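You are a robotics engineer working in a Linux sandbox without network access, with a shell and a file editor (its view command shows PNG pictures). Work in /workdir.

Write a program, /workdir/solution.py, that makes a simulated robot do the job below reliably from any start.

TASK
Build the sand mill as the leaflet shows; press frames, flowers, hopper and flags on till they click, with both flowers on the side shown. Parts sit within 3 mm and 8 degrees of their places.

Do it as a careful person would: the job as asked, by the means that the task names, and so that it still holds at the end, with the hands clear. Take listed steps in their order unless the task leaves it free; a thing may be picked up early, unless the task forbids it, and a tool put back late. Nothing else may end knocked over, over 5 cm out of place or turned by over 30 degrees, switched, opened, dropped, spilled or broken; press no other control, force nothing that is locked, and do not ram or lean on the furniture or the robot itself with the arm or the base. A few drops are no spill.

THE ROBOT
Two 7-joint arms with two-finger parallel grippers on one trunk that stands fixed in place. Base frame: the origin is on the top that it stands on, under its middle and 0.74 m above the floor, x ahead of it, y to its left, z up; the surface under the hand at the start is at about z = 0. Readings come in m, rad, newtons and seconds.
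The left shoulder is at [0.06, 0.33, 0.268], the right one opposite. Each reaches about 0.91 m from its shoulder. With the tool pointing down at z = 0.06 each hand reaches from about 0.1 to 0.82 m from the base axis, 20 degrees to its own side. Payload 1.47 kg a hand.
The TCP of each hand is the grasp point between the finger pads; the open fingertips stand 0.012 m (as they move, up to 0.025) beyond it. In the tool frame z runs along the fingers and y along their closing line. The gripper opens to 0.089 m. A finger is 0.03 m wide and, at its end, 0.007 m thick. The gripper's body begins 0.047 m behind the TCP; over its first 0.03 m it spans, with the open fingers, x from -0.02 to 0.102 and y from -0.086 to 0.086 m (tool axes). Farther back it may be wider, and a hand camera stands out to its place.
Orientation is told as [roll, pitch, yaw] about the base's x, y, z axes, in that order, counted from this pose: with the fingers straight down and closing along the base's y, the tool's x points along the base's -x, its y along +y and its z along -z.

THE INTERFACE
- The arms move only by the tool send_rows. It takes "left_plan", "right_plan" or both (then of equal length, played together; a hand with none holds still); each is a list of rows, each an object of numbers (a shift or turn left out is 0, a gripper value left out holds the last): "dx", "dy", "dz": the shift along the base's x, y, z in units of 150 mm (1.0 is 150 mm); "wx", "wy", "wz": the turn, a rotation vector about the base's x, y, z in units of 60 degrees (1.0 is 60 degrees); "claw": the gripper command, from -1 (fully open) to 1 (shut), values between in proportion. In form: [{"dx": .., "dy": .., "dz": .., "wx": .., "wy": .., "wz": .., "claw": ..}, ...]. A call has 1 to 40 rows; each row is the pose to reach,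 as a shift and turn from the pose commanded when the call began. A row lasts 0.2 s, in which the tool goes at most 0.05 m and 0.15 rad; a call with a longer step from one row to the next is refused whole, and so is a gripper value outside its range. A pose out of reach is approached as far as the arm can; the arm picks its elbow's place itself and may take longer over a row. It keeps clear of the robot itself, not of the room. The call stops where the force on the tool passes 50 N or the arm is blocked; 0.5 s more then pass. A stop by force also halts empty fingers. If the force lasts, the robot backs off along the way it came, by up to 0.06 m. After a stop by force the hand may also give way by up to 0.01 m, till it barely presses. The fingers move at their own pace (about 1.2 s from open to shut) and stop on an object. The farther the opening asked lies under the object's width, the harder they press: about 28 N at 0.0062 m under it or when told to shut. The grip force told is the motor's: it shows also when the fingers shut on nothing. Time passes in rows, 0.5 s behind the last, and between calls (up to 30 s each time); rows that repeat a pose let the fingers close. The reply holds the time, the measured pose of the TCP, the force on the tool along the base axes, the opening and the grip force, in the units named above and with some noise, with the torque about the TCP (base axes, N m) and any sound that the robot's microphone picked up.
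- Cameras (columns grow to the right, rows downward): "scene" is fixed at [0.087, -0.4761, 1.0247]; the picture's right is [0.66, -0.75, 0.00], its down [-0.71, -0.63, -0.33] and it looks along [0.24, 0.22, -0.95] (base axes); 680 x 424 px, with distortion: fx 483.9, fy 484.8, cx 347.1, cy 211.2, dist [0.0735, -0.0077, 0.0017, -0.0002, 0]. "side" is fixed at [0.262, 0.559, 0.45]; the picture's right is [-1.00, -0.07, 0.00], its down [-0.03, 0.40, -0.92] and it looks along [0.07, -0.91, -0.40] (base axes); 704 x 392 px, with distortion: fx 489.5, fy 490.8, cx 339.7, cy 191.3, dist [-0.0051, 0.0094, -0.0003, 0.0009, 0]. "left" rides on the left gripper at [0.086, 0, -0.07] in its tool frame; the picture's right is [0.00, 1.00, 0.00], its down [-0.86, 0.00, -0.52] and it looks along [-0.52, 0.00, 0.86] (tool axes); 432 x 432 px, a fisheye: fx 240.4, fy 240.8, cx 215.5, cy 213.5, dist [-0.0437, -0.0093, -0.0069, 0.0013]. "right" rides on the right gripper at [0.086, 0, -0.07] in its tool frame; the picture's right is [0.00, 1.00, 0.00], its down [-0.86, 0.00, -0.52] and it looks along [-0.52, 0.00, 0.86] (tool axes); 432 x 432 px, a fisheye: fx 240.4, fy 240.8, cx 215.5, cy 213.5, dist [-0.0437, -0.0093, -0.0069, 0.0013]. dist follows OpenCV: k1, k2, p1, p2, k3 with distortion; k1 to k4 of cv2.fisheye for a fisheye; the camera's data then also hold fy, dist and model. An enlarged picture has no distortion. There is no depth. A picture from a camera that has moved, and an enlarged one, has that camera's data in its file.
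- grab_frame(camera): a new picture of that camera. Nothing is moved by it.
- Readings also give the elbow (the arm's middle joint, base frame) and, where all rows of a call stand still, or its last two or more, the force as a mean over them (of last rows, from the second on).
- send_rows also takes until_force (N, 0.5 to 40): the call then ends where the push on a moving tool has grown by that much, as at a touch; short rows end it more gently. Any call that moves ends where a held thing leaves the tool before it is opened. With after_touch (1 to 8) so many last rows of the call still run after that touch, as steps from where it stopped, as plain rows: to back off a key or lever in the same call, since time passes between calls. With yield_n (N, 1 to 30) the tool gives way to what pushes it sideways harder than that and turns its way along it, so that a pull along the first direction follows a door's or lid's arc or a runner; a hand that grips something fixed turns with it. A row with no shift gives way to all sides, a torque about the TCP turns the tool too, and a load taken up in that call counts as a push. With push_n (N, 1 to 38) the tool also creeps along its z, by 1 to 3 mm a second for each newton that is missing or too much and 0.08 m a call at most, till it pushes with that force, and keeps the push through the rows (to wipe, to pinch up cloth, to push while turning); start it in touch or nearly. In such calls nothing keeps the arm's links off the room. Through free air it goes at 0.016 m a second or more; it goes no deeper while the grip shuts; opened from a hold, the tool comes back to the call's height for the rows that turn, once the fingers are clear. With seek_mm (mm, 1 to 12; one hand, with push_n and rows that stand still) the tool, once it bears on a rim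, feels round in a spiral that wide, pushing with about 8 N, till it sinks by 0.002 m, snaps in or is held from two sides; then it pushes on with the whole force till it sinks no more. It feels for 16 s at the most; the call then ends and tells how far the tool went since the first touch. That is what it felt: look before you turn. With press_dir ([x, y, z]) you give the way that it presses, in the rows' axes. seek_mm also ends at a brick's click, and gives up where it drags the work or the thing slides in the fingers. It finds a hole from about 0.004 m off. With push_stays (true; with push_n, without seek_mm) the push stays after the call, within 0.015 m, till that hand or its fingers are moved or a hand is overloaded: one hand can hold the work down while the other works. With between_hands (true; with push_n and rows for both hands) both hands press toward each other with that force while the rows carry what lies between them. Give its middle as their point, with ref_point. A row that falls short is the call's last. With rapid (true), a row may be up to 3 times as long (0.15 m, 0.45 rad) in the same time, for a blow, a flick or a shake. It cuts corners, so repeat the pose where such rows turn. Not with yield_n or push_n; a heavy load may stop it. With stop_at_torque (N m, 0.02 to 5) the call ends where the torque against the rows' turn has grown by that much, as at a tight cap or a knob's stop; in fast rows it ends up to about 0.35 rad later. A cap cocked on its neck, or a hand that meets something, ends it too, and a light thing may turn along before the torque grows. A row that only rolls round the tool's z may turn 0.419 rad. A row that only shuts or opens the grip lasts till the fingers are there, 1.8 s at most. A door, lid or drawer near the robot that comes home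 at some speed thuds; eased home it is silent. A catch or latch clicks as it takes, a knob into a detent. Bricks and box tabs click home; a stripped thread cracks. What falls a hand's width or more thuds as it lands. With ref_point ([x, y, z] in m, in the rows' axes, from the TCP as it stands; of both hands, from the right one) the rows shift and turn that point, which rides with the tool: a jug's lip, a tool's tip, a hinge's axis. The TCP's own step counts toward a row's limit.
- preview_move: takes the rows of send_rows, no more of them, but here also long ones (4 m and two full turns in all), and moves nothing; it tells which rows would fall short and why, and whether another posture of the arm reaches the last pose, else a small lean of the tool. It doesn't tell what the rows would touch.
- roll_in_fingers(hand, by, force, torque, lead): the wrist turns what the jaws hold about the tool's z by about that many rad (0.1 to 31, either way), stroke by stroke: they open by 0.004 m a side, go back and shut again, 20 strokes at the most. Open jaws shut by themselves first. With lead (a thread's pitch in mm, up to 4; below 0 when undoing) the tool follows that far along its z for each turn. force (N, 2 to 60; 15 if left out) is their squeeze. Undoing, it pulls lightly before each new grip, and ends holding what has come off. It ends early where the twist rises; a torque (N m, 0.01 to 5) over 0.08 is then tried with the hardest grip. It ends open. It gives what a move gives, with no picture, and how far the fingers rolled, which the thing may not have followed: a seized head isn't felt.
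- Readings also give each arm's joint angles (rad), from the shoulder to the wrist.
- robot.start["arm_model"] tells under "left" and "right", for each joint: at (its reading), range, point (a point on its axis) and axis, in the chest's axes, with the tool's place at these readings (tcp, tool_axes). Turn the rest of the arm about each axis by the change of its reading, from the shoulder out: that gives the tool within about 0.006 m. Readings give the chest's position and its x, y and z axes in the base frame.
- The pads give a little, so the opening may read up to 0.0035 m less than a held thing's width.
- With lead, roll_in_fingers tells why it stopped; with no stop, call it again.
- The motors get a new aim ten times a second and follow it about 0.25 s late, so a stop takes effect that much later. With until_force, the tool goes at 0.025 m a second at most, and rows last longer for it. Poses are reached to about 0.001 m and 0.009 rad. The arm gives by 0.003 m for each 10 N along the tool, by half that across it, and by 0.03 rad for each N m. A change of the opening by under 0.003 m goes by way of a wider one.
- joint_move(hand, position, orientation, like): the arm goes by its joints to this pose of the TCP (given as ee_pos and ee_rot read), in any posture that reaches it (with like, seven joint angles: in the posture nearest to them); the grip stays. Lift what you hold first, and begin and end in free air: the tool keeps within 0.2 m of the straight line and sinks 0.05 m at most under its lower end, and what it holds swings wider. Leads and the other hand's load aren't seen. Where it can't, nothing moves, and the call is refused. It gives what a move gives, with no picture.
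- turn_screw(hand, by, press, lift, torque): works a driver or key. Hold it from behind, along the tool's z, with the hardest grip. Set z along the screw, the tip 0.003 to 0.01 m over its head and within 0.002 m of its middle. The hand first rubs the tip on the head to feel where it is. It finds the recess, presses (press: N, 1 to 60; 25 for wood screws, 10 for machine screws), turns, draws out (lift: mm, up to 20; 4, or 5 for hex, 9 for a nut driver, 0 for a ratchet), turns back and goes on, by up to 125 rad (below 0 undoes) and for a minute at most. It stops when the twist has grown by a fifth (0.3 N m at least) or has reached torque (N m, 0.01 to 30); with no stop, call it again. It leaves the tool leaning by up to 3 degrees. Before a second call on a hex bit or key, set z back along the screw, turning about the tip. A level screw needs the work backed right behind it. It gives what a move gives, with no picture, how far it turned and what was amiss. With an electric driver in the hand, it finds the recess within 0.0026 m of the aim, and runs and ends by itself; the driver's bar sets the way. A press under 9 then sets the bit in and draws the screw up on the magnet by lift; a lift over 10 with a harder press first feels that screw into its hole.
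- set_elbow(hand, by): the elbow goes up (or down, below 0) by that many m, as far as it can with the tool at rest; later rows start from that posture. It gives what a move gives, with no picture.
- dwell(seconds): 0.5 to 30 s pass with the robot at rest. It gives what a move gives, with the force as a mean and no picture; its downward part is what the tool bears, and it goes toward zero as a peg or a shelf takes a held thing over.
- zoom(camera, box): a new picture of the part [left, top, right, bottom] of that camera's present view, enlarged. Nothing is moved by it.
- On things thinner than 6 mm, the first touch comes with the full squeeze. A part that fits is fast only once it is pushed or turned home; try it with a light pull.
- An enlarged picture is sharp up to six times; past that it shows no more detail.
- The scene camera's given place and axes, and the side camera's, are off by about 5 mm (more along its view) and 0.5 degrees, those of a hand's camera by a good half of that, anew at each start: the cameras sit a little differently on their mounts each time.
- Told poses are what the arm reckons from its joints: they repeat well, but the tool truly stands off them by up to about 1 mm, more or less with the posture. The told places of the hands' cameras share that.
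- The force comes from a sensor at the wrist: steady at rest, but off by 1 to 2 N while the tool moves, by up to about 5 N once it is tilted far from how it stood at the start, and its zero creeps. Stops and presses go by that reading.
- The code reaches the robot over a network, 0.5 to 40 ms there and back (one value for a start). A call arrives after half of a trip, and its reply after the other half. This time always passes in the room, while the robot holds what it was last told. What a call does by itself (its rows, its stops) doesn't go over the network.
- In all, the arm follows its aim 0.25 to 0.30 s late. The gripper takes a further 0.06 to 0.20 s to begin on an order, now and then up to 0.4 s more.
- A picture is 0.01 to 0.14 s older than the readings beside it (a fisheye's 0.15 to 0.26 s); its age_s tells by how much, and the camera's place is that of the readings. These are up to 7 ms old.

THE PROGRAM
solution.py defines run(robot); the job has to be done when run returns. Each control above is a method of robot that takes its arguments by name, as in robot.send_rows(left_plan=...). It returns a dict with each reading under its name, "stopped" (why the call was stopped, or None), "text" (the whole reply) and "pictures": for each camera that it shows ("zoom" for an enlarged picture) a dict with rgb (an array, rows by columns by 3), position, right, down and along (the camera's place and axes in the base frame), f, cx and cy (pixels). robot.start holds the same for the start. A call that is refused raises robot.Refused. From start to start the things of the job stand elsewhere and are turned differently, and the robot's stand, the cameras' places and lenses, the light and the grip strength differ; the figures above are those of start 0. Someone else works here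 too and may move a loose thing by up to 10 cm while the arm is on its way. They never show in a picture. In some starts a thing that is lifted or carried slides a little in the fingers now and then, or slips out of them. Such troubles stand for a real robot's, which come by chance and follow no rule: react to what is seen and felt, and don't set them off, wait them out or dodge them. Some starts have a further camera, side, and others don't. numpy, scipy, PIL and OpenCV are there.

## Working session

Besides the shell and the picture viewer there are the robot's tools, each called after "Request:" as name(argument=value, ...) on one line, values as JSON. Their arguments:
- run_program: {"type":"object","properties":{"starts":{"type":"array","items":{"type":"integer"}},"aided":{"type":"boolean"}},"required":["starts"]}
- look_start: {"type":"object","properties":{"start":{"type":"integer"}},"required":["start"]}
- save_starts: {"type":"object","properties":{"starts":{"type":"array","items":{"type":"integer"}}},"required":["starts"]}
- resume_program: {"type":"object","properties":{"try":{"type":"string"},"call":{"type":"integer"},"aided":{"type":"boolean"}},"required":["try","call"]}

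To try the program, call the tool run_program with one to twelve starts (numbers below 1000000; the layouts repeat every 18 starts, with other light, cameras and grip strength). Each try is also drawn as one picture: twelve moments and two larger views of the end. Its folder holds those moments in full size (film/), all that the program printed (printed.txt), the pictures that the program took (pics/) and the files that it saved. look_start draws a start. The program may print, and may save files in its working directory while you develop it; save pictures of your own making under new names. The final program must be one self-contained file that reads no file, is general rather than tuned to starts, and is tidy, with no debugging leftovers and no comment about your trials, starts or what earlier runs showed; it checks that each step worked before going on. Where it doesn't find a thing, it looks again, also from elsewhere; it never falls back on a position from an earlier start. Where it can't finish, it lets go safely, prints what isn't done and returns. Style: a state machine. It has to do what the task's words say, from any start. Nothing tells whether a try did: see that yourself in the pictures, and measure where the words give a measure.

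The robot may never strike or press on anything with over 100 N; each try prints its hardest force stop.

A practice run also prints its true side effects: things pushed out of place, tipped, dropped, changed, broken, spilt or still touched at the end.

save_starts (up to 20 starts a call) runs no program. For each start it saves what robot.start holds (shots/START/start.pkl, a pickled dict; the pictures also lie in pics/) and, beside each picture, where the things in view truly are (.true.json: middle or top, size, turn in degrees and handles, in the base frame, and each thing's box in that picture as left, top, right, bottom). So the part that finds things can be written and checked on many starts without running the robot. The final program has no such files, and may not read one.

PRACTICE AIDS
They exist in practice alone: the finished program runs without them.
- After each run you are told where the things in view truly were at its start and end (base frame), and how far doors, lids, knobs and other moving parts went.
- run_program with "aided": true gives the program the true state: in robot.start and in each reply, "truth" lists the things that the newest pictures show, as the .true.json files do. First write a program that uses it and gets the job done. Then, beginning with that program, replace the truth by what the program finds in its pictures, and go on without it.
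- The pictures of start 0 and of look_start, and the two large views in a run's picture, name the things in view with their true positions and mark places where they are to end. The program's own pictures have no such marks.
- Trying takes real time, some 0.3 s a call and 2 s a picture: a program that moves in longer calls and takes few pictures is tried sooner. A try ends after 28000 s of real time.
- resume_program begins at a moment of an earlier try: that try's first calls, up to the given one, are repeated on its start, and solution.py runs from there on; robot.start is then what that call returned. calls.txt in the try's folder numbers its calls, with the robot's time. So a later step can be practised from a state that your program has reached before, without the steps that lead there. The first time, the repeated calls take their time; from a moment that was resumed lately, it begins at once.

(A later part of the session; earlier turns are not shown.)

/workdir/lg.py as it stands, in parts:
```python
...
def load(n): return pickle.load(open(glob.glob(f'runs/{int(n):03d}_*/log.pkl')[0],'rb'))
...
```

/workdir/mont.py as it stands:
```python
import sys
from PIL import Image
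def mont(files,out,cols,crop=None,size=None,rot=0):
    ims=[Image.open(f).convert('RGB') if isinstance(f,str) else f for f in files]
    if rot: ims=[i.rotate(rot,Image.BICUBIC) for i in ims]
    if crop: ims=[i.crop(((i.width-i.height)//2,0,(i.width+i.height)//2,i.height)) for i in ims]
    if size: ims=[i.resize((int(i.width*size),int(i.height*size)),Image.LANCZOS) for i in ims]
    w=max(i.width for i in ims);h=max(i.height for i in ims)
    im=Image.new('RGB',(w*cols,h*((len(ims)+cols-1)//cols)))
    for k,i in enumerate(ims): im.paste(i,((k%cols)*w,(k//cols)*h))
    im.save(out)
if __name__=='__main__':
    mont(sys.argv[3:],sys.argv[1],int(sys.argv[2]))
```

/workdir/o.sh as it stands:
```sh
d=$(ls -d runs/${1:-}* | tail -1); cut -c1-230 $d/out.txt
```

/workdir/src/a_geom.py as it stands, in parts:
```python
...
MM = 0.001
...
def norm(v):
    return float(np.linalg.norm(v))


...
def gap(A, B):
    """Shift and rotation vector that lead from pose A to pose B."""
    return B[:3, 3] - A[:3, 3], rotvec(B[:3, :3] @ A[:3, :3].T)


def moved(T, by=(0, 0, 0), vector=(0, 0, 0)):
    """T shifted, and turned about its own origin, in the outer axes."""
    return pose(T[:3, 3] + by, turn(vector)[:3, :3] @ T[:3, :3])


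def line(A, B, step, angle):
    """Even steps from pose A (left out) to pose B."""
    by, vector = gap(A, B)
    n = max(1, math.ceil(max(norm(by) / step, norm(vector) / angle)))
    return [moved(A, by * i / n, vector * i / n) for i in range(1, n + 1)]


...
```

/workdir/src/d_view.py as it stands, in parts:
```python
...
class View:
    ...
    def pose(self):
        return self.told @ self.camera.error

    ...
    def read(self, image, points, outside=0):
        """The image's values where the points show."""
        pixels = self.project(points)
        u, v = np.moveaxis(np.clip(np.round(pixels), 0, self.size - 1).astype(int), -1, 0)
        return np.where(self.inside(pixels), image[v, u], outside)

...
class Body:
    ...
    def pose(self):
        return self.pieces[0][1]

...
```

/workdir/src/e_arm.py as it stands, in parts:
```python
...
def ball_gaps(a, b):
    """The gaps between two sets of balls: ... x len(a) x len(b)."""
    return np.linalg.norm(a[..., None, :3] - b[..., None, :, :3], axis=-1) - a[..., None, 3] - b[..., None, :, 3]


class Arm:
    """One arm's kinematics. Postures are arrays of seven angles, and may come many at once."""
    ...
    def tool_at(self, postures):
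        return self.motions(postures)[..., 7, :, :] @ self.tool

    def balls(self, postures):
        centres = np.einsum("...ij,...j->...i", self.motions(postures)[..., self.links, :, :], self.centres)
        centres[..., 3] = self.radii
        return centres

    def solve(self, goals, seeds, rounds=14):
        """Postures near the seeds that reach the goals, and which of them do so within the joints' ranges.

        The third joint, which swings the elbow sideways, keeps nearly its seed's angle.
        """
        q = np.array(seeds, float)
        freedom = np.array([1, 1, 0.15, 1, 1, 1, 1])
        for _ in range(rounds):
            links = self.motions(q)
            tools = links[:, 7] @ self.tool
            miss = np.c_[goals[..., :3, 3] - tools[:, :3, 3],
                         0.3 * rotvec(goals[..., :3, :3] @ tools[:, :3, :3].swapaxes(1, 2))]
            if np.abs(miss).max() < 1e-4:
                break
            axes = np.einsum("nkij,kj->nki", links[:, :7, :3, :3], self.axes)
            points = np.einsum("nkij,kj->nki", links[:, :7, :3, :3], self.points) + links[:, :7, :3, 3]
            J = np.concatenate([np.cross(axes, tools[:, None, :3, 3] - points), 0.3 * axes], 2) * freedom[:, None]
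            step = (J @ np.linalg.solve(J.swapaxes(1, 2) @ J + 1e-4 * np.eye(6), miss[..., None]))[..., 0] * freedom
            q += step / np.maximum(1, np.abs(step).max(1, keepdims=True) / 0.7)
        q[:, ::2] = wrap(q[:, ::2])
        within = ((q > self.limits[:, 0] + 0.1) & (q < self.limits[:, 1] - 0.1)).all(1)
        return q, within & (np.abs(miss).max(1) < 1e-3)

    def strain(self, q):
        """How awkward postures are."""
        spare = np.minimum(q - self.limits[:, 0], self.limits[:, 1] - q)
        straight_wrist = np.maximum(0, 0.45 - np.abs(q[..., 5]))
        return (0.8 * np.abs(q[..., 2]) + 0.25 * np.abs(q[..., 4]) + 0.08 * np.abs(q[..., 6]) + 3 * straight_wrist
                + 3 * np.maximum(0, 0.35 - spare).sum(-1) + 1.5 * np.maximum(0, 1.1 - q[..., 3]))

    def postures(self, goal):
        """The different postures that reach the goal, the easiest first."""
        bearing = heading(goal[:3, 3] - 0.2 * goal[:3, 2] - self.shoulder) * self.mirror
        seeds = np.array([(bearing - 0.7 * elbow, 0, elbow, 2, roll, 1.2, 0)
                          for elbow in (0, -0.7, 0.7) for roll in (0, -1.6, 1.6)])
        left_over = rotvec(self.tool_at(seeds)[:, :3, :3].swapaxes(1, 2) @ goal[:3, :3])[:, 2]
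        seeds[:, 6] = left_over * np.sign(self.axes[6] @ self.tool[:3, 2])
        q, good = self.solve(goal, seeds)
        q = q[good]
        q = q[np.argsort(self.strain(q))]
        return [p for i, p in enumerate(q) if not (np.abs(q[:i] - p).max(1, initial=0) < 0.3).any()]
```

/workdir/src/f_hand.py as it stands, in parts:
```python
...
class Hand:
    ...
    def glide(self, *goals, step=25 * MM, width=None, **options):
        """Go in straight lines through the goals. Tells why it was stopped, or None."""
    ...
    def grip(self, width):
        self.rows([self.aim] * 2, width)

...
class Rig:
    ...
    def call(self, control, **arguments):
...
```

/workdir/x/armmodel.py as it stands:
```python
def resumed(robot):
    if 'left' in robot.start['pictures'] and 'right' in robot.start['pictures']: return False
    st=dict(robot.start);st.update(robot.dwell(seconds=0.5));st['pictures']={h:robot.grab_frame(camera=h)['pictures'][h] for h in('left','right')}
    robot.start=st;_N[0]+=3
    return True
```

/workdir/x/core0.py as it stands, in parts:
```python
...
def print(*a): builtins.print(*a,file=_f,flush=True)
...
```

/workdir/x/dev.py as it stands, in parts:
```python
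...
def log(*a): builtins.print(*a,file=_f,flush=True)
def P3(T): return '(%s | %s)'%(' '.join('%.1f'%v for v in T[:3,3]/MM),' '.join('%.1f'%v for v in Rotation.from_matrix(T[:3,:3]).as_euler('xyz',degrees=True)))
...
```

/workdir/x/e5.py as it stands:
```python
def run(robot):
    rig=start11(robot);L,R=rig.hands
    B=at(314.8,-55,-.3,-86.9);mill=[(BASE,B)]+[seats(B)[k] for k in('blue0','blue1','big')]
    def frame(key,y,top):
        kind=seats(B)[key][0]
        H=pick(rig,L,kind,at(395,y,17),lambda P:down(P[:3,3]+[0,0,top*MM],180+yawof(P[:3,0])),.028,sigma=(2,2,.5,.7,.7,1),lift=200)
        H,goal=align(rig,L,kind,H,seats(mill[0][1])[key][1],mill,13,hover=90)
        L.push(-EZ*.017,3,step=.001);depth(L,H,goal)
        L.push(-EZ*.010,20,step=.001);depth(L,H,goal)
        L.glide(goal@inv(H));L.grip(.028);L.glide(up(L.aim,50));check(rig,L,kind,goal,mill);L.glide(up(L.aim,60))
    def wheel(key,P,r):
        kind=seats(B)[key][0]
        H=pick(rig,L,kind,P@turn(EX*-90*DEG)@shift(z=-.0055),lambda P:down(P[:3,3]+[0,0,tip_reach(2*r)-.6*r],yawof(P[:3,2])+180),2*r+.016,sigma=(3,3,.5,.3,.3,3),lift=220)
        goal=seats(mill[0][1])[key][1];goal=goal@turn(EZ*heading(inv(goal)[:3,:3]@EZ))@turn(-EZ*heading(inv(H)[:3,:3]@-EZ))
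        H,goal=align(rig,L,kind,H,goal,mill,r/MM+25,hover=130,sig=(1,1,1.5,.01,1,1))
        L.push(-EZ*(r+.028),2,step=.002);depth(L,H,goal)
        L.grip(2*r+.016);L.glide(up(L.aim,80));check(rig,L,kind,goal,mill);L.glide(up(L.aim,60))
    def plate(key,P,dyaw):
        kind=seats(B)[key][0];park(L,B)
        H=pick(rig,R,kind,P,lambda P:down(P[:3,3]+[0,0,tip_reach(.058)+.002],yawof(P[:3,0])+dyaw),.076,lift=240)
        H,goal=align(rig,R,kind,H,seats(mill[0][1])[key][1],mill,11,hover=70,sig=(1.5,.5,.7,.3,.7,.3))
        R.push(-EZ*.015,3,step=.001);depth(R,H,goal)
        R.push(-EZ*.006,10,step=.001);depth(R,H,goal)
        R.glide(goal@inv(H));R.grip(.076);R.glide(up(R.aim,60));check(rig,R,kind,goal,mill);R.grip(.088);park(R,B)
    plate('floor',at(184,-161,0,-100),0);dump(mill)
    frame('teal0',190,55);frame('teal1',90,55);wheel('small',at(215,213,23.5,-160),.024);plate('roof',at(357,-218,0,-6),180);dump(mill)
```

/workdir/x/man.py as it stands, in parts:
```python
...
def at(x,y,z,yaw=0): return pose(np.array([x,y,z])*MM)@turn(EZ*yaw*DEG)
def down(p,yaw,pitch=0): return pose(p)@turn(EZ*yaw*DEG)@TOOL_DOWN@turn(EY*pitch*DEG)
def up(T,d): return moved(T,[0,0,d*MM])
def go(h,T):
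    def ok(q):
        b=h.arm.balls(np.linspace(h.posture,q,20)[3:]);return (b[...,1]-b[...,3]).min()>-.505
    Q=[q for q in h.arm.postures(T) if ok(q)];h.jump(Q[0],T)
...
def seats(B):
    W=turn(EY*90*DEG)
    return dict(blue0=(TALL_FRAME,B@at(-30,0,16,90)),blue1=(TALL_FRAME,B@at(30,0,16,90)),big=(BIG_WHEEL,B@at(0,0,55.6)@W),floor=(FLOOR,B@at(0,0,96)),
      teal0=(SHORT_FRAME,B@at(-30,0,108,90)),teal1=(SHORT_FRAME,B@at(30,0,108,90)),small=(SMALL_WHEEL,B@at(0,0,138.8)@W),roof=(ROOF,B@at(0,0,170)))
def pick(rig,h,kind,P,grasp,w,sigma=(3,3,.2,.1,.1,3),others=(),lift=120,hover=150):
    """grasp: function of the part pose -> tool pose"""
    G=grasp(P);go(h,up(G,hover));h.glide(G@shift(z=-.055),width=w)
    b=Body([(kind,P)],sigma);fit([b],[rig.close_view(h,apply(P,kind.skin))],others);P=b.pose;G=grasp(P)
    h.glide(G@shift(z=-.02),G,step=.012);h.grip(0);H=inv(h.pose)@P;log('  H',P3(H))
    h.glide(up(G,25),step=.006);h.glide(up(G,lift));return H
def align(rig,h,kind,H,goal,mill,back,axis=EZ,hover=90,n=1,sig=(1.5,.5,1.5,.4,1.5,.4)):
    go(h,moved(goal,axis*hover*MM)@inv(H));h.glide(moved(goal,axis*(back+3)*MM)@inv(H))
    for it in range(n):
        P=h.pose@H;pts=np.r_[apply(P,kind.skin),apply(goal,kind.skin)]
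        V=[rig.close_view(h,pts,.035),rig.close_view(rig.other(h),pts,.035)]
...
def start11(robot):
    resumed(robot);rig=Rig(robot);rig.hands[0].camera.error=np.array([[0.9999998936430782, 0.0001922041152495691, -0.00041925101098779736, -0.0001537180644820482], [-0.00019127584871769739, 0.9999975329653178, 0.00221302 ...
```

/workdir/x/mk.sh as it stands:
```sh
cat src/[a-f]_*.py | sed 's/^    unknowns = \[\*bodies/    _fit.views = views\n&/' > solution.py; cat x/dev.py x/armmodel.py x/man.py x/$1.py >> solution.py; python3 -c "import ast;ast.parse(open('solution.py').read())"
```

```bash
cd /workdir; sh o.sh | grep -E "^Q|stopp"
```

```text
Q jump [ 9.200e-01 -9.700e-01  2.000e-03  2.707e+00 -2.000e-03  1.407e+00
Q still 2 {} [ 9.180e-01 -9.720e-01  3.000e-03  2.707e+00 -2.000e-03  1.408e+00
Q still 10 {} [ 9.180e-01 -9.720e-01  3.000e-03  2.707e+00 -2.000e-03  1.408e+00
Q down 2 {} [ 0.915 -0.942  0.009  2.923  0.003  1.164 -0.48 ]
Q up 2 {} [ 0.909 -0.974  0.01   2.71   0.005  1.403 -0.483]
Q down 20 {} [ 0.906 -0.944  0.017  2.923  0.012  1.164 -0.485]
Q up 20 {} [ 0.916 -0.972  0.003  2.707  0.     1.407 -0.478]
Q jump [ 0.916 -0.972  0.003  2.707  0.     1.407 -0.478]
Q down 16 {'until_force': 10} [ 0.911 -0.942  0.009  2.923  0.005  1.162 -0.482]
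Q up 4 {'yield_n': 20} [ 0.906 -0.974  0.012  2.707  0.007  1.408 -0.485]
Q jump [ 1.794 -1.201 -0.557  2.669 -0.513  1.609  0.159]
Q still 2 {} [ 1.792 -1.199 -0.553  2.669 -0.511  1.609  0.157]
Q still 10 {} [ 1.792 -1.199 -0.553  2.669 -0.511  1.609  0.157]
Q down 2 {} [ 1.731 -1.216 -0.716  2.875 -0.668  1.426  0.162]
Q up 2 {} [ 1.794 -1.206 -0.55   2.669 -0.513  1.613  0.161]
Q down 20 {} [ 1.726 -1.215 -0.712  2.875 -0.667  1.422  0.159]
Q up 20 {} [ 1.787 -1.197 -0.552  2.669 -0.51   1.607  0.154]
Q jump [ 1.787 -1.197 -0.552  2.669 -0.51   1.607  0.154]
Q down 16 {'until_force': 10} [ 1.721 -1.211 -0.705  2.876 -0.66   1.419  0.155]
Q up 4 {'yield_n': 20} [ 1.754 -1.183 -0.534  2.672 -0.49   1.592  0.129]
Q jump [ 0.044 -1.201  0.553  2.669  0.513  1.611 -1.114]
Q still 2 {} [ 0.045 -1.201  0.552  2.669  0.511  1.609 -1.112]
Q still 10 {} [ 0.045 -1.201  0.552  2.669  0.511  1.609 -1.112]
Q down 2 {} [ 0.112 -1.218  0.709  2.876  0.663  1.424 -1.114]
Q up 2 {} [ 0.047 -1.204  0.55   2.67   0.513  1.609 -1.112]
Q down 20 {} [ 0.119 -1.211  0.702  2.876  0.658  1.417 -1.108]
Q up 20 {} [ 0.051 -1.199  0.548  2.67   0.508  1.607 -1.108]
Q jump [ 0.052 -1.199  0.548  2.67   0.508  1.607 -1.108]
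Q down 16 {'until_force': 10} [ 0.11  -1.218  0.71   2.876  0.667  1.424 -1.115]
Q up 4 {'yield_n': 20} [ 0.068 -1.192  0.541  2.672  0.501  1.599 -1.094]
Q jump [ 0.675 -0.414  0.024  2.321  0.012  1.236  0.695]
Q still 2 {} [ 0.675 -0.414  0.026  2.323  0.012  1.236  0.693]
Q still 10 {} [ 0.675 -0.414  0.026  2.323  0.012  1.236  0.693]
Q down 2 {} [ 0.665 -0.342  0.037  2.498  0.016  0.99   0.689]
Q up 2 {} [ 0.654 -0.415  0.042  2.325  0.019  1.232  0.684]
Q down 20 {} [ 0.646 -0.344  0.056  2.499  0.023  0.988  0.682]
Q up 20 {} [ 0.672 -0.414  0.028  2.323  0.012  1.234  0.691]
Q jump [ 0.672 -0.414  0.028  2.323  0.012  1.234  0.691]
Q down 16 {'until_force': 10} [ 0.663 -0.342  0.04   2.499  0.017  0.99   0.688]
Q up 4 {'yield_n': 20} [ 0.653 -0.415  0.045  2.323  0.019  1.234  0.684]
Q jump [-0.073 -0.536  0.641  2.311  0.325  1.293  0.401]
Q still 2 {} [-0.07  -0.536  0.639  2.311  0.323  1.292  0.403]
Q still 10 {} [-0.07  -0.536  0.639  2.311  0.323  1.292  0.403]
Q down 2 {} [-0.066 -0.456  0.717  2.484  0.344  1.044  0.417]
Q up 2 {} [-0.052 -0.529  0.625  2.313  0.314  1.286  0.412]
Q down 20 {} [-0.073 -0.461  0.723  2.485  0.349  1.044  0.41 ]
Q up 20 {} [-0.061 -0.531  0.632  2.311  0.318  1.29   0.408]
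Q jump [-0.061 -0.531  0.632  2.311  0.318  1.29   0.408]
Q down 16 {'until_force': 10} [-0.082 -0.464  0.731  2.485  0.356  1.044  0.407]
Q up 4 {'yield_n': 20} [-0.068 -0.536  0.637  2.311  0.323  1.292  0.405]
Q jump [ 1.428 -0.522 -0.6    2.316 -0.297  1.278  0.983]
Q still 2 {} [ 1.426 -0.522 -0.599  2.318 -0.297  1.276  0.983]
Q still 10 {} [ 1.426 -0.522 -0.599  2.318 -0.297  1.276  0.983]
Q down 2 {} [ 1.429 -0.442 -0.675  2.489 -0.318  1.031  0.972]
Q up 2 {} [ 1.426 -0.522 -0.599  2.318 -0.297  1.278  0.983]
Q down 20 {} [ 1.424 -0.442 -0.672  2.491 -0.316  1.03   0.97 ]
Q up 20 {} [ 1.421 -0.517 -0.593  2.314 -0.291  1.278  0.977]
Q jump [ 1.421 -0.515 -0.593  2.314 -0.291  1.279  0.977]
Q down 16 {'until_force': 10} [ 1.417 -0.438 -0.665  2.491 -0.311  1.026  0.967]
Q up 4 {'yield_n': 20} [ 1.386 -0.506 -0.567  2.316 -0.276  1.272  0.963]
Q jump [ 0.358 -0.761 -0.003  2.803  0.908  1.     1.452]
Q still 2 {} [ 0.36  -0.761 -0.003  2.803  0.908  1.     1.45 ]
Q still 10 {} [ 0.36  -0.761 -0.003  2.803  0.908  1.     1.45 ]
Q down 2 {} [ 0.428 -0.583 -0.016  2.904  1.101  0.808  1.183]
Q up 2 {} [ 0.354 -0.766  0.005  2.803  0.911  1.     1.454]
Q down 20 {} [ 0.422 -0.583 -0.005  2.904  1.108  0.808  1.185]
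Q up 20 {} [ 0.344 -0.764  0.009  2.801  0.913  1.011  1.449]
Q jump [ 0.346 -0.764  0.009  2.801  0.913  1.011  1.447]
Q down 16 {'until_force': 10} [ 0.414 -0.581  0.005  2.904  1.115  0.81   1.18 ]
Q up 4 {'yield_n': 20} [ 0.337 -0.764  0.016  2.803  0.918  1.012  1.445]
Q jump [ 0.133 -0.182 -0.035  2.473 -2.18  -1.021 -2.075]
Q still 2 {} [ 0.133 -0.182 -0.035  2.471 -2.18  -1.021 -2.073]
Q still 10 {} [ 0.133 -0.182 -0.035  2.471 -2.18  -1.021 -2.073]
Q down 2 {} [ 0.127 -0.005 -0.08   2.627 -1.998 -0.89  -2.447]
Q up 2 {} [ 0.138 -0.185 -0.04   2.473 -2.182 -1.019 -2.068]
Q down 20 {} [ 0.131 -0.005 -0.082  2.627 -1.997 -0.888 -2.449]
Q up 20 {} [ 0.138 -0.183 -0.04   2.471 -2.182 -1.021 -2.07 ]
Q jump [ 0.138 -0.183 -0.04   2.471 -2.182 -1.021 -2.072]
Q down 16 {'until_force': 10} [ 0.131 -0.007 -0.082  2.625 -1.998 -0.888 -2.443]
Q up 4 {'yield_n': 20} [ 0.141 -0.182 -0.04   2.47  -2.182 -1.019 -2.068]
Q jump [ 1.04  -0.956 -0.621  2.868  0.253  0.696  1.943]
Q still 2 {} [ 1.04  -0.955 -0.621  2.868  0.253  0.696  1.943]
Q still 10 {} [ 1.04  -0.955 -0.621  2.868  0.253  0.696  1.943]
Q down 2 {} [ 1.169 -0.833 -0.838  2.988  0.298  0.438  1.735]
Q up 2 {} [ 1.038 -0.953 -0.616  2.869  0.257  0.693  1.943]
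Q down 20 {} [ 1.171 -0.831 -0.833  2.988  0.302  0.435  1.737]
Q up 20 {} [ 1.035 -0.951 -0.616  2.868  0.262  0.696  1.934]
Q jump [ 1.035 -0.951 -0.614  2.868  0.264  0.696  1.936]
Q down 16 {'until_force': 10} [ 1.166 -0.829 -0.827  2.99   0.309  0.436  1.733]
Q up 4 {'yield_n': 20} [ 1.018 -0.942 -0.597  2.866  0.288  0.702  1.918]
```

```bash
cd /workdir && python3 - <<'EOF'
s=open('src/e_arm.py').read()
s=s.replace('''def solve(self, goals, seeds, rounds=14):
        """Postures near the seeds that reach the goals, and which of them do so within the joints' ranges.

        The third joint, which swings the elbow sideways, keeps nearly its seed's angle.
        """
        q = np.array(seeds, float)
        freedom = np.array([1, 1, 0.15, 1, 1, 1, 1])
        for _ in range(rounds):''','''def solve(self, goals, seeds, elbow_freedom=1.0):
        """Postures near the seeds that reach the goals, and which of them do so within the joints' ranges."""
        q = np.array(seeds, float)
        freedom = np.array([1, 1, elbow_freedom, 1, 1, 1, 1])
        for _ in range(14):''')
s=s.replace("self.solve(goal, seeds)","self.solve(goal, seeds, elbow_freedom=0.15)")
s=s.replace('''    def strain(self''','''    def follow(self, posture, poses):
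        """The postures that rows through these poses lead to, or None if the arm cannot follow them."""
        path = [np.asarray(posture)]
        for T in poses:
            q, good = self.solve(T, path[-1:])
            if not good[0] or np.abs(q[0] - path[-1]).max() > 0.45:
                return None
            path.append(q[0])
        return np.array(path)

    def strain(self''')
open('src/e_arm.py','w').write(s)
EOF
cat > x/t6.py <<'EOF'
import pickle,glob
for f in 'a_geom b_mesh c_parts d_view e_arm'.split(): exec(open(f'/workdir/src/{f}.py').read())
np.set_printoptions(precision=3,suppress=True,linewidth=200)
m,D=pickle.load(open(glob.glob('runs/010*/data.pkl')[0],'rb'))
arm=Arm(m['right'],pose([0,0,.2678]))
print([round(float(np.abs(arm.follow(q0,line(A,P[-1],.025,.1))[-1]-q1).max()),3) for h,tag,q0,A,P,k,q1 in D if tag!='still'])
q=np.array([0.26, -1.16, 0.61, 2.89, 0.56, 1.37, -1.0]);T=arm.tool_at(q)
for X in line(T,moved(T,[0,0,-.15]),.025,.1):
    q=arm.solve(X,[q])[0][0];b=arm.balls(q);g=ball_gaps(b[arm.links>=5],b[arm.links<=2]).min();g2=ball_gaps(b[arm.links==4],b[arm.links<=2]).min();print(X[2,3].round(3),q,(b[:,1]-b[:,3]).min().round(3),g.round(3),g2.round(3))
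for q in ([ 1.169,-0.833,-0.838,2.988,0.298,0.438,1.735],[ 0.915,-0.942,0.009,2.923,0.003,1.164,-0.48 ]):
    b=arm.balls(q);print(ball_gaps(b[arm.links>=5],b[arm.links<=2]).min())
EOF
python3 x/t6.py
```

```text
[0.009, 0.006, 0.009, 0.013, 0.008, 0.006, 0.006, 0.004, 0.008, 0.005, 0.006, 0.031, 0.004, 0.005, 0.011, 0.006, 0.006, 0.024, 0.01, 0.011, 0.009, 0.027, 0.009, 0.009, 0.008, 0.011, 0.018, 0.01, 0.018, 0.011, 0.003, 0.005, 0.006, 0.004, 0.005, 0.031, 0.009, 0.006, 0.007, 0.008, 0.006, 0.007, 0.005, 0.005, 0.007, 0.006, 0.003, 0.005, 0.009, 0.004, 0.004, 0.004, 0.002, 0.02]
0.148 [ 0.28  -1.137  0.665  2.947  0.616  1.293 -1.001] -0.465 0.039 0.028
0.123 [ 0.299 -1.093  0.728  2.998  0.68   1.203 -1.003] -0.461 0.029 0.025
0.098 [ 0.312 -1.024  0.8    3.04   0.753  1.097 -1.01 ] -0.454 0.015 0.022
0.073 [ 0.313 -0.923  0.881  3.07   0.835  0.969 -1.024] -0.441 0.0 0.02
0.048 [ 0.291 -0.783  0.974  3.087  0.923  0.815 -1.049] -0.431 -0.013 0.019
0.023 [ 0.229 -0.598  1.083  3.087  1.006  0.625 -1.088] -0.414 -0.026 0.017
0.05737769528603224
0.06145419167893796
```

```bash
cd /workdir
python3 - <<'EOF'
s=open('x/man.py').read()
s=s.replace("log('  H',P3(H))\n    h.glide(up(G,25)","""log('  H',P3(H))
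    if h.width<.002:
        h.glide(up(G,200),width=.088);r=rig.call('grab_frame',camera=h.name);log(r['truth'])
        T=r['truth'];T=T['things'] if isinstance(T,dict) else T
        t=[t for t in T if kind.name in t['name']][0];return pick(rig,h,kind,at(t['centre'][0]/MM,t['centre'][1]/MM,0,t['yaw']),grasp,w,sigma,others,lift,hover)
    h.glide(up(G,25)""")
s=s.replace("def go(h,T):","def go(h,T):\n    if norm(gap(h.pose,T)[0])<.003 and norm(gap(h.pose,T)[1])<.02: return")
open('x/man.py','w').write(s)
s=open('x/e5.py').read()
s=s.replace("def plate(key,P,dyaw):","def plate(key,P,dyaw,R,L):").replace("-100),0)","-100),180,L,R)").replace("-6),180)","-6),180,R,L)")
open('x/e5.py','w').write(s)
EOF
sh x/mk.sh e5
```

```text
(no output)
```

Request:
resume_program(try="007_start11", call=129, aided=true)

```text
start 11: the program ran to its end; ended at 321 s after 127 calls; force stops 0; side effects: none; picture: runs/011_start11/film.png
truly, at the start (base frame, m): green mill base middle [0.315, -0.055, 0.014], turned -87.0 degrees; white mill floor middle [0.184, -0.161, 0.008], turned -100.0 degrees; purple mill roof middle [0.357, -0.218, 0.008], turned -6.0 degrees; yellow mill wheel middle [0.291, 0.095, 0.031], turned -175.0 degrees; orange mill wheel middle [0.215, 0.213, 0.023], turned -160.0 degrees; red toy spade middle [0.39, -0.362, 0.053], turned -90.0 degrees; blue toy rake middle [0.39, -0.428, 0.048], turned -90.0 degrees; white sieve middle [0.436, -0.135, 0.014], turned -66.0 degrees; tall blue frame middle [0.395, 0.24, 0.055], turned -90.0 degrees; short teal frame middle [0.395, 0.19, 0.046], turned -90.0 degrees; tall blue frame middle [0.395, 0.14, 0.055], turned -90.0 degrees; short teal frame middle [0.395, 0.09, 0.046], turned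 -90.0 degrees; pink flower middle [0.31, -0.366, 0.03], turned -105.0 degrees; yellow flag middle [0.488, -0.081, 0.004], turned -30.0 degrees; pink flower middle [0.27, -0.428, 0.03], turned -90.0 degrees; yellow flag middle [0.3, -0.254, 0.004], turned 38.0 degrees
truly, at the end (base frame, m): green mill base middle [0.317, -0.058, 0.014], turned -87.0 degrees; white mill floor middle [0.317, -0.058, 0.104], turned -87.0 degrees; purple mill roof middle [0.317, -0.057, 0.178], turned -87.0 degrees; yellow mill wheel middle [0.317, -0.064, 0.056], turned -177.0 degrees; orange mill wheel middle [0.317, -0.063, 0.139], turned -177.0 degrees; red toy spade middle [0.39, -0.362, 0.053], turned -90.0 degrees; blue toy rake middle [0.39, -0.428, 0.048], turned -90.0 degrees; white sieve middle [0.436, -0.135, 0.014], turned -66.0 degrees; tall blue frame middle [0.315, -0.028, 0.055], turned -87.0 degrees; short teal frame middle [0.315, -0.028, 0.138], turned -87.0 degrees; tall blue frame middle [0.318, -0.088, 0.055], turned -87.0 degrees; short teal frame middle [0.318, -0.088, 0.138], turned -88.0 degrees; pink flower middle [0.31, -0.366, 0.03], turned -105.0 degrees; yellow flag middle [0.488, -0.081, 0.004], turned -30.0 degrees; pink flower middle [0.27, -0.428, 0.03], turned -90.0 degrees; yellow flag middle [0.3, -0.254, 0.004], turned 38.0 degrees
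```

```bash
cd /workdir; cat > o2.sh <<'EOF'
sh o.sh $1 | grep -E "until|push_n|fit|AT|CHECK|  H|heard|stopp|REFUS|^>" | sed 's/stopped in row.*/STOP/; s/cpu [0-9.]* send_rows//; s/ q\[[^]]*\]//' | cut -c1-180
EOF
sed -i 's/1-230/1-400/' o.sh; sh o2.sh
```

```text
  fit1 floor score 0.76 n 462 (184.0 -161.9 -0.2 | -0.0 0.0 -100.1) moved [0.02 -0.88 -0.17 | 0.01 0.00 -0.06] 0.1s
  H (-0.1 -0.6 24.8 | 180.0 -0.0 -0.1)
  fit2 floor score 0.77 n 462 (161.3 -72.9 -0.2 | -0.0 0.0 -102.4) moved [-0.73 0.08 -0.16 | 0.01 -0.00 0.65] 0.1s
  H (-0.4 -0.0 23.3 | -179.9 -0.0 -0.1)
  fit3 floor score 0.69 n 732 (314.9 -55.6 105.1 | 0.1 -0.0 -86.7) moved [-0.02 -0.74 -4.62 | -0.02 -0.06 -0.02] 0.3s
  fit3 base score 0.64 n 956 (315.4 -55.0 0.1 | 0.0 0.0 -86.9) moved [0.55 -0.02 0.39 | 0.00 -0.00 -0.01] 0.3s
  H (0.4 -0.3 27.9 | -179.8 0.1 -0.2) other view [-0.16 0.30 -1.73 | -0.10 0.03 0.11]
   #26 t=184.6  left until_force=3 (315.3 -54.7 123.8 | 0.0 0.0 93.1) F[-0.1, -0.4, 0.9] M[0.04, -0.05, 0.0] w58.0/27 heard: pop, pop STOP
  AT (0.1 0.3 -0.2 | 0.2 -0.1 0.2)
   #27 t=186.8  left until_force=10 (315.4 -54.9 123.9 | 0.0 0.0 93.1) F[0.2, -0.3, 0.8] M[0.03, -0.02, 0.0] w58.0/27 STOP
  AT (0.3 0.3 -0.1 | 0.2 -0.1 0.2)
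  fit4 floor score 0.75 n 991 (314.9 -54.9 95.4 | 0.2 0.0 -86.6) moved [-0.49 0.14 -0.73 | 0.04 -0.23 0.27] 0.4s
  fit4 base score 0.66 n 922 (315.1 -55.0 0.3 | -0.0 -0.0 -86.9) moved [-0.27 0.03 0.19 | -0.00 0.00 0.00] 0.4s
  CHECK floor (-0.1 -0.2 -0.9 | 0.2 0.0 0.3)
  fit5 teal frame score 0.76 n 214 (394.9 190.1 16.2 | 0.0 0.3 0.1) moved [-0.12 0.11 -0.76 | 0.04 0.31 0.06] 0.1s
  H (-0.0 0.1 55.1 | -179.8 -0.4 -0.3)
  fit6 teal frame score 0.74 n 371 (314.1 -24.9 122.9 | 0.0 -0.4 2.7) moved [0.20 0.37 -1.03 | 0.09 -0.41 -0.18] 0.5s
  fit6 base score 0.68 n 1538 (315.3 -54.5 0.1 | -0.0 -0.0 -87.1) moved [0.26 0.44 -0.17 | -0.01 0.01 -0.16] 0.5s
  H (0.2 -0.2 56.2 | -179.8 -0.0 -0.1) other view [-0.22 -0.39 -2.45 | -0.01 0.08 0.02]
   #50 t=217.4  left until_force=3 (313.9 -25.0 163.6 | 0.1 0.3 -177.3) F[-0.2, 0.0, 0.8] M[0.05, 0.04, 0.0] w8.0/28 heard: snap STOP
  AT (0.5 -0.4 -0.7 | 0.1 -0.3 -0.2)
   #51 t=220.2  left until_force=20 (315.4 -27.0 163.4 | 0.6 0.1 -177.4) F[-1.6, 1.6, 13.9] M[0.15, 0.0, 0.0] w8.0/28
  AT (1.7 -2.9 -0.9 | -0.4 -0.1 -0.2)
  fit7 teal frame score 0.78 n 519 (313.8 -26.6 107.1 | 0.0 -0.2 2.9) moved [-0.03 -2.05 -0.99 | 0.06 -0.22 -0.04] 0.4s
  fit7 base score 0.68 n 1282 (315.5 -56.8 -0.0 | -0.0 -0.0 -87.3) moved [0.15 -2.21 -0.11 | -0.00 0.00 -0.28] 0.4s
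  CHECK teal frame (-0.3 0.2 -0.9 | 0.1 -0.2 0.2)
  fit8 teal frame score 0.77 n 214 (395.0 90.1 16.3 | 0.0 0.4 0.0) moved [-0.01 0.12 -0.70 | 0.02 0.35 0.04] 0.1s
  H (-0.2 -0.0 55.5 | -180.0 -0.4 0.2)
  fit9 teal frame score 0.76 n 361 (316.8 -86.4 123.4 | -0.0 -0.3 2.5) moved [0.04 0.61 -0.87 | 0.17 -0.22 0.12] 0.5s
  fit9 base score 0.68 n 2161 (315.7 -57.1 0.0 | -0.0 -0.0 -87.4) moved [0.23 -0.39 0.02 | -0.01 -0.01 -0.06] 0.5s
  H (-0.1 -0.3 56.3 | -179.9 -0.0 0.2) other view [0.93 -0.10 -2.56 | -0.04 0.29 0.09]
   #73 t=248.3  left until_force=3 (317.4 -87.5 164.1 | 0.1 0.3 -177.4) F[-0.2, -0.4, 0.6] M[0.13, 0.05, 0.03] w8.0/28 heard: snap STOP
  AT (0.4 -0.2 -0.2 | -0.0 -0.3 -0.1)
   #74 t=251.1  left until_force=20 (318.4 -89.8 163.5 | 0.3 0.1 -177.4) F[-2.0, 0.2, 14.2] M[0.26, 0.17, 0.05] w8.0/28
  AT (1.1 -2.8 -0.8 | -0.2 -0.1 -0.1)
  fit10 teal frame score 0.78 n 511 (316.8 -87.8 107.1 | 0.1 0.1 2.7) moved [-0.25 -0.70 -0.94 | 0.10 0.14 0.08] 0.5s
  fit10 base score 0.66 n 1912 (315.6 -58.1 0.0 | 0.0 -0.0 -87.2) moved [-0.09 -0.99 -0.00 | -0.01 -0.01 0.17] 0.5s
  CHECK teal frame (-0.2 0.3 -0.9 | 0.1 0.1 -0.1)
  fit11 orange wheel score 0.81 n 312 (213.3 218.1 22.9 | -90.1 0.0 -160.1) moved [0.18 -0.03 -0.65 | 0.08 0.03 -0.08] 0.1s
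  H (0.4 -0.2 8.8 | 89.9 -0.2 90.1)
  fit12 orange wheel score 0.72 n 503 (315.5 -58.4 191.3 | -89.9 0.4 -176.9) moved [-0.47 -0.42 0.08 | -0.06 -0.00 0.28] 0.6s
  fit12 base score 0.65 n 1642 (316.2 -58.5 -0.1 | 0.0 -0.0 -87.3) moved [0.60 -0.36 -0.09 | -0.00 -0.01 -0.05] 0.6s
  H (0.7 0.3 8.6 | 90.1 -0.2 89.7) other view [0.56 0.42 -2.79 | -0.07 0.21 0.05]
   #96 t=281.4  left until_force=2 (316.6 -57.9 147.1 | -0.2 0.0 92.3) F[-0.3, 0.0, 0.4] M[0.03, -0.03, 0.02] w44.9/28 STOP
  AT (-0.2 0.2 0.3 | 0.0 0.1 0.2)
  fit13 orange wheel score 0.78 n 423 (316.3 -58.5 138.2 | -90.3 0.3 -177.5) moved [0.15 -0.13 -0.50 | 0.35 -0.10 -0.21] 0.6s
  fit13 base score 0.66 n 1865 (316.4 -58.8 -0.1 | 0.0 -0.0 -87.6) moved [0.18 -0.30 -0.04 | 0.01 -0.01 -0.32] 0.6s
  CHECK orange wheel (0.0 0.5 -0.2 | -0.3 -0.1 0.1)
  fit14 roof score 0.80 n 390 (357.7 -218.1 0.3 | 0.0 0.0 -6.2) moved [0.65 -0.12 0.34 | 0.02 0.03 -0.18] 0.1s
  H (-0.0 -0.2 23.0 | -179.9 0.1 -0.2)
  fit15 roof score 0.77 n 691 (315.4 -59.1 179.7 | 0.0 -0.3 -87.6) moved [-1.15 -0.36 -3.79 | -0.08 0.04 -0.21] 0.6s
  fit15 base score 0.53 n 779 (315.7 -57.9 0.1 | 0.0 -0.0 -87.3) moved [-0.69 0.88 0.25 | -0.00 -0.01 0.35] 0.6s
  H (0.2 0.8 26.9 | -180.0 0.3 -0.1) other view [-0.40 -0.35 1.50 | 0.02 -0.04 -0.13]
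   #118 t=310.2  right until_force=3 (316.6 -57.2 199.6 | 0.1 0.0 92.3) F[-0.4, 0.3, 0.7] M[-0.06, -0.03, 0.0] w58.0/28 STOP
  AT (-0.3 0.2 2.5 | -0.1 -0.2 -0.3)
   #119 t=312.5  right until_force=10 (316.6 -57.2 199.6 | 0.0 0.0 92.3) F[0.2, 0.0, 0.7] M[0.0, -0.03, -0.01] w58.0/27 STOP
  AT (-0.3 0.2 2.5 | -0.0 -0.2 -0.3)
  fit16 roof score 0.78 n 786 (316.0 -57.3 170.6 | 0.1 -0.1 -87.3) moved [0.36 0.50 0.42 | -0.02 -0.09 0.00] 0.6s
  fit16 base score 0.60 n 541 (316.1 -58.2 0.7 | 0.0 -0.0 -87.2) moved [0.37 -0.28 0.61 | -0.01 -0.01 0.04] 0.6s
  CHECK roof (-0.8 0.1 -0.2 | 0.1 -0.0 -0.0)
```

```bash
cd /workdir && grep -E "^   #(1[5-9]|2[0-9]|5[0-3]|10[7-9]|11[0-9]|12[01]) " runs/011*/out.txt | grep -v zoom| sed 's/cpu [0-9.]* //; s/ q\[[^]]*\]//; s/the force on the tool changed by as much as was asked/ASKED/; s/the commanded pose now lies.*/LINE/'
```

```text
   #16 t=171.1 send_rows left  (161.3 -73.1 23.0 | 0.0 -0.3 77.6) F[-0.1, -0.4, 0.5] M[0.06, -0.02, 0.01] w75.7/0
   #17 t=172.7 send_rows left  (161.2 -73.3 23.1 | 0.1 0.0 77.6) F[-0.1, -0.2, 0.4] M[0.05, 0.01, 0.01] w58.0/27
   #18 t=174.2 send_rows left  (161.3 -72.9 48.5 | 0.0 0.0 77.6) F[-0.1, -0.3, -0.1] M[0.05, -0.02, 0.01] w58.0/27
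   #19 t=176.5 send_rows left  (161.8 -73.0 263.0 | 0.1 0.0 77.6) F[-0.4, -0.7, -0.4] M[0.11, -0.06, 0.01] w58.0/28
   #20 t=177.6 joint_move left  (314.5 -55.7 188.6 | 0.1 -0.2 93.2) F[-0.1, -0.3, -0.7] M[0.06, -0.01, 0.0] w58.0/28 dq 0.06
   #21 t=178.7 send_rows left  (315.0 -55.2 133.0 | 0.1 -0.0 93.2) F[-0.2, -0.3, -0.2] M[0.05, -0.03, 0.01] w58.0/28
   #25 t=181.1 send_rows left  (314.9 -55.1 134.9 | 0.1 0.0 93.1) F[0.0, -0.4, 0.0] M[0.06, 0.0, 0.0] w58.0/28
   #26 t=184.6 send_rows left until_force=3 (315.3 -54.7 123.8 | 0.0 0.0 93.1) F[-0.1, -0.4, 0.9] M[0.04, -0.05, 0.0] w58.0/27 heard: pop, pop stopped in row 15 (left hand): ASKED; LINE
   #27 t=186.8 send_rows left until_force=10 (315.4 -54.9 123.9 | 0.0 0.0 93.1) F[0.2, -0.3, 0.8] M[0.03, -0.02, 0.0] w58.0/27 stopped in row 7 (left hand): ASKED; LINE
   #28 t=187.5 send_rows left  (315.4 -55.0 123.8 | 0.0 0.0 93.1) F[0.1, -0.4, 0.8] M[0.05, -0.02, 0.01] w58.0/27
   #29 t=188.8 send_rows left  (315.1 -54.7 123.7 | 0.0 0.0 93.1) F[0.1, -0.4, -0.1] M[0.06, 0.01, 0.01] w76.4/0
   #50 t=217.4 send_rows left until_force=3 (313.9 -25.0 163.6 | 0.1 0.3 -177.3) F[-0.2, 0.0, 0.8] M[0.05, 0.04, 0.0] w8.0/28 heard: snap stopped in row 17 (left hand): ASKED; LINE
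   #51 t=220.2 send_rows left until_force=20 (315.4 -27.0 163.4 | 0.6 0.1 -177.4) F[-1.6, 1.6, 13.9] M[0.15, 0.0, 0.0] w8.0/28
   #52 t=220.9 send_rows left  (313.8 -24.2 163.9 | 0.2 0.0 -177.3) F[0.2, -0.5, -0.3] M[0.1, -0.05, 0.02] w8.0/28
   #53 t=222.2 send_rows left  (313.9 -24.3 165.0 | 0.2 0.0 -177.3) F[0.0, -0.5, 0.2] M[0.09, 0.0, 0.0] w28.3/0
   #108 t=295.6 send_rows right  (358.0 -217.9 23.5 | 0.1 0.0 173.6) F[-0.1, 0.7, 0.2] M[-0.11, -0.01, -0.01] w75.9/0
   #109 t=297.1 send_rows right  (357.7 -218.3 23.3 | 0.1 -0.1 173.6) F[0.4, 0.4, 0.1] M[-0.07, 0.04, -0.01] w58.0/28
   #110 t=298.6 send_rows right  (357.9 -218.4 48.3 | 0.1 -0.1 173.6) F[0.0, 0.4, -0.6] M[-0.07, 0.0, 0.0] w58.0/27
   #111 t=301.0 send_rows right  (357.3 -218.2 263.2 | 0.1 -0.1 173.6) F[-0.3, 0.3, -0.5] M[-0.03, -0.03, -0.01] w58.0/28
   #112 t=303.8 joint_move right  (316.5 -58.6 263.0 | -0.1 -0.3 92.3) F[-0.2, 0.4, -0.3] M[-0.06, -0.04, -0.01] w58.0/28 dq 0.05
   #113 t=304.9 send_rows right  (316.3 -58.7 206.4 | 0.1 0.1 92.4) F[0.0, 0.4, -0.4] M[-0.07, -0.01, -0.02] w58.0/27
   #117 t=307.4 send_rows right  (316.6 -57.9 207.6 | 0.0 0.0 92.4) F[-0.1, 0.5, -0.5] M[-0.07, -0.01, -0.01] w58.0/28
   #118 t=310.2 send_rows right until_force=3 (316.6 -57.2 199.6 | 0.1 0.0 92.3) F[-0.4, 0.3, 0.7] M[-0.06, -0.03, 0.0] w58.0/28 stopped in row 12 (right hand): ASKED; LINE
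   #119 t=312.5 send_rows right until_force=10 (316.6 -57.2 199.6 | 0.0 0.0 92.3) F[0.2, 0.0, 0.7] M[0.0, -0.03, -0.01] w58.0/27 stopped in row 7 (right hand): ASKED; LINE
   #120 t=313.2 send_rows right  (316.6 -57.4 199.6 | 0.0 -0.1 92.3) F[0.1, 0.2, 3.5] M[-0.05, 0.03, -0.02] w58.0/27
   #121 t=314.5 send_rows right  (316.2 -58.1 196.5 | 0.0 -0.1 92.6) F[0.2, 0.5, 0.3] M[-0.08, 0.03, -0.01] w76.4/0
```

```bash
cd /workdir && python3 -c "
from mont import mont
import glob
mont([glob.glob('runs/011*/fit%03d.jpg'%i)[0] for i in (3,4,15,16)],'a.png',2)"
```

```text
(no output)
```

View /workdir/a.png

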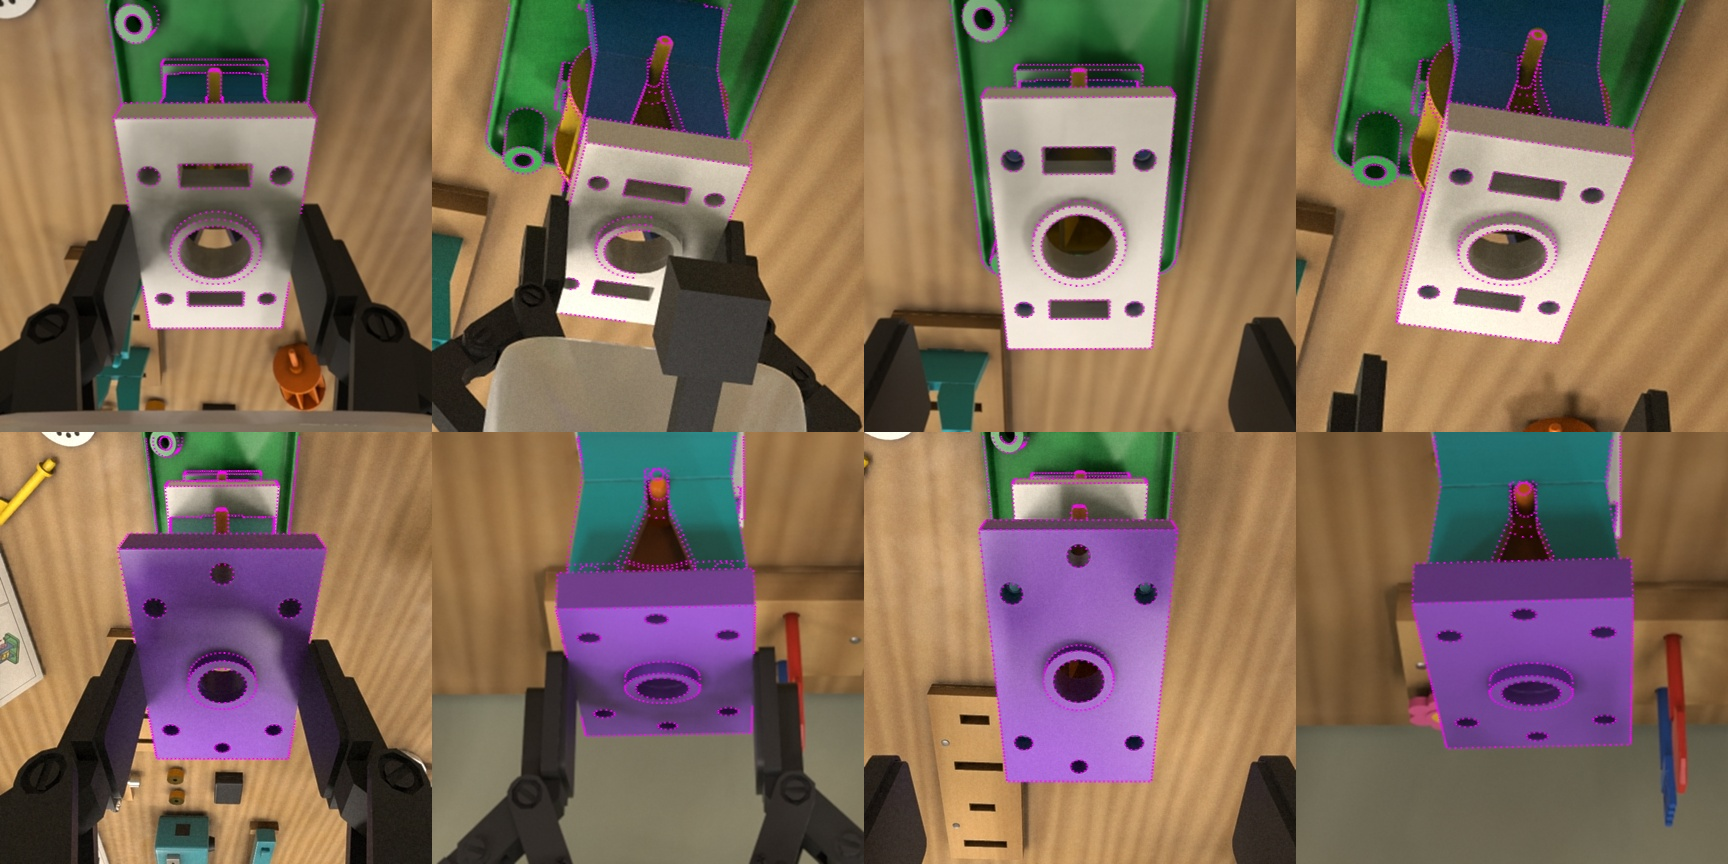

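```bash
cd /workdir
sed -n '125,135p;150,160p' runs/011*/calls.txt; tail -1 runs/011*/calls.txt; cat > x/e7.py <<'EOF'
def run(robot):
    rig=start11(robot);L,R=rig.hands
    def weigh(tag): r=rig.call('dwell',seconds=1.5);log('>',tag,r['left_wrist_force'],r.get('left_mean force'))
    weigh('seated');L.glide(up(L.aim,12),step=.002);weigh('floor up 12');rig.call('zoom',camera='right',box=[150,130,280,300])
EOF
sh x/mk.sh e7
```

```text
125 149.1 s dwell
126 149.1 s zoom
127 149.1 s zoom
128 150.7 s send_rows
129 153.7 s joint_move
130 154.7 s dwell
131 154.7 s grab_frame
132 154.7 s grab_frame
133 157.7 s joint_move
134 159.1 s send_rows
135 160.1 s dwell
150 178.7 s send_rows
151 179.7 s dwell
152 179.7 s zoom
153 179.7 s zoom
154 181.1 s send_rows
155 184.6 s send_rows
156 186.8 s send_rows
157 187.5 s send_rows
158 188.8 s send_rows
159 190.1 s send_rows
160 191.1 s dwell
256 320.8 s joint_move
```

```bash
cd /workdir && cat > x/e7.py <<'EOF'
def run(robot):
    rig=start11(robot);L,R=rig.hands
    def show(tag):
        r=rig.call('dwell',seconds=1);log('>',tag,r.get('left_mean force'),r.get('right_mean force'))
        T=rig.call('grab_frame',camera='right')['truth'];T=T['things'] if isinstance(T,dict) else T
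        log('>',[(t['name'],t['centre']) for t in T if 'base' in t['name'] or 'blue frame' in t['name'] or 'floor' in t['name']]);return [t['centre'][2] for t in T if 'blue frame' in t['name']]
    show('seated');L.glide(up(L.aim,6),step=.002);z=show('floor up')
    if max(z)<.057:
        L.glide(up(L.aim,40),moved(L.aim,[-.1,.2,.04]),moved(L.aim,[-.0,.35,.1]))
        B=at(315.2,-55,0,-86.9);F=seats(B)['blue1'][1];G=down(F[:3,3]+[0,0,.09],183)
        go(R,up(G,120));R.glide(up(G,50),width=.025);R.glide(G);R.grip(0);R.glide(up(G,6),step=.002);show('frame up')
EOF
sh x/mk.sh e7
```

```text
(no output)
```

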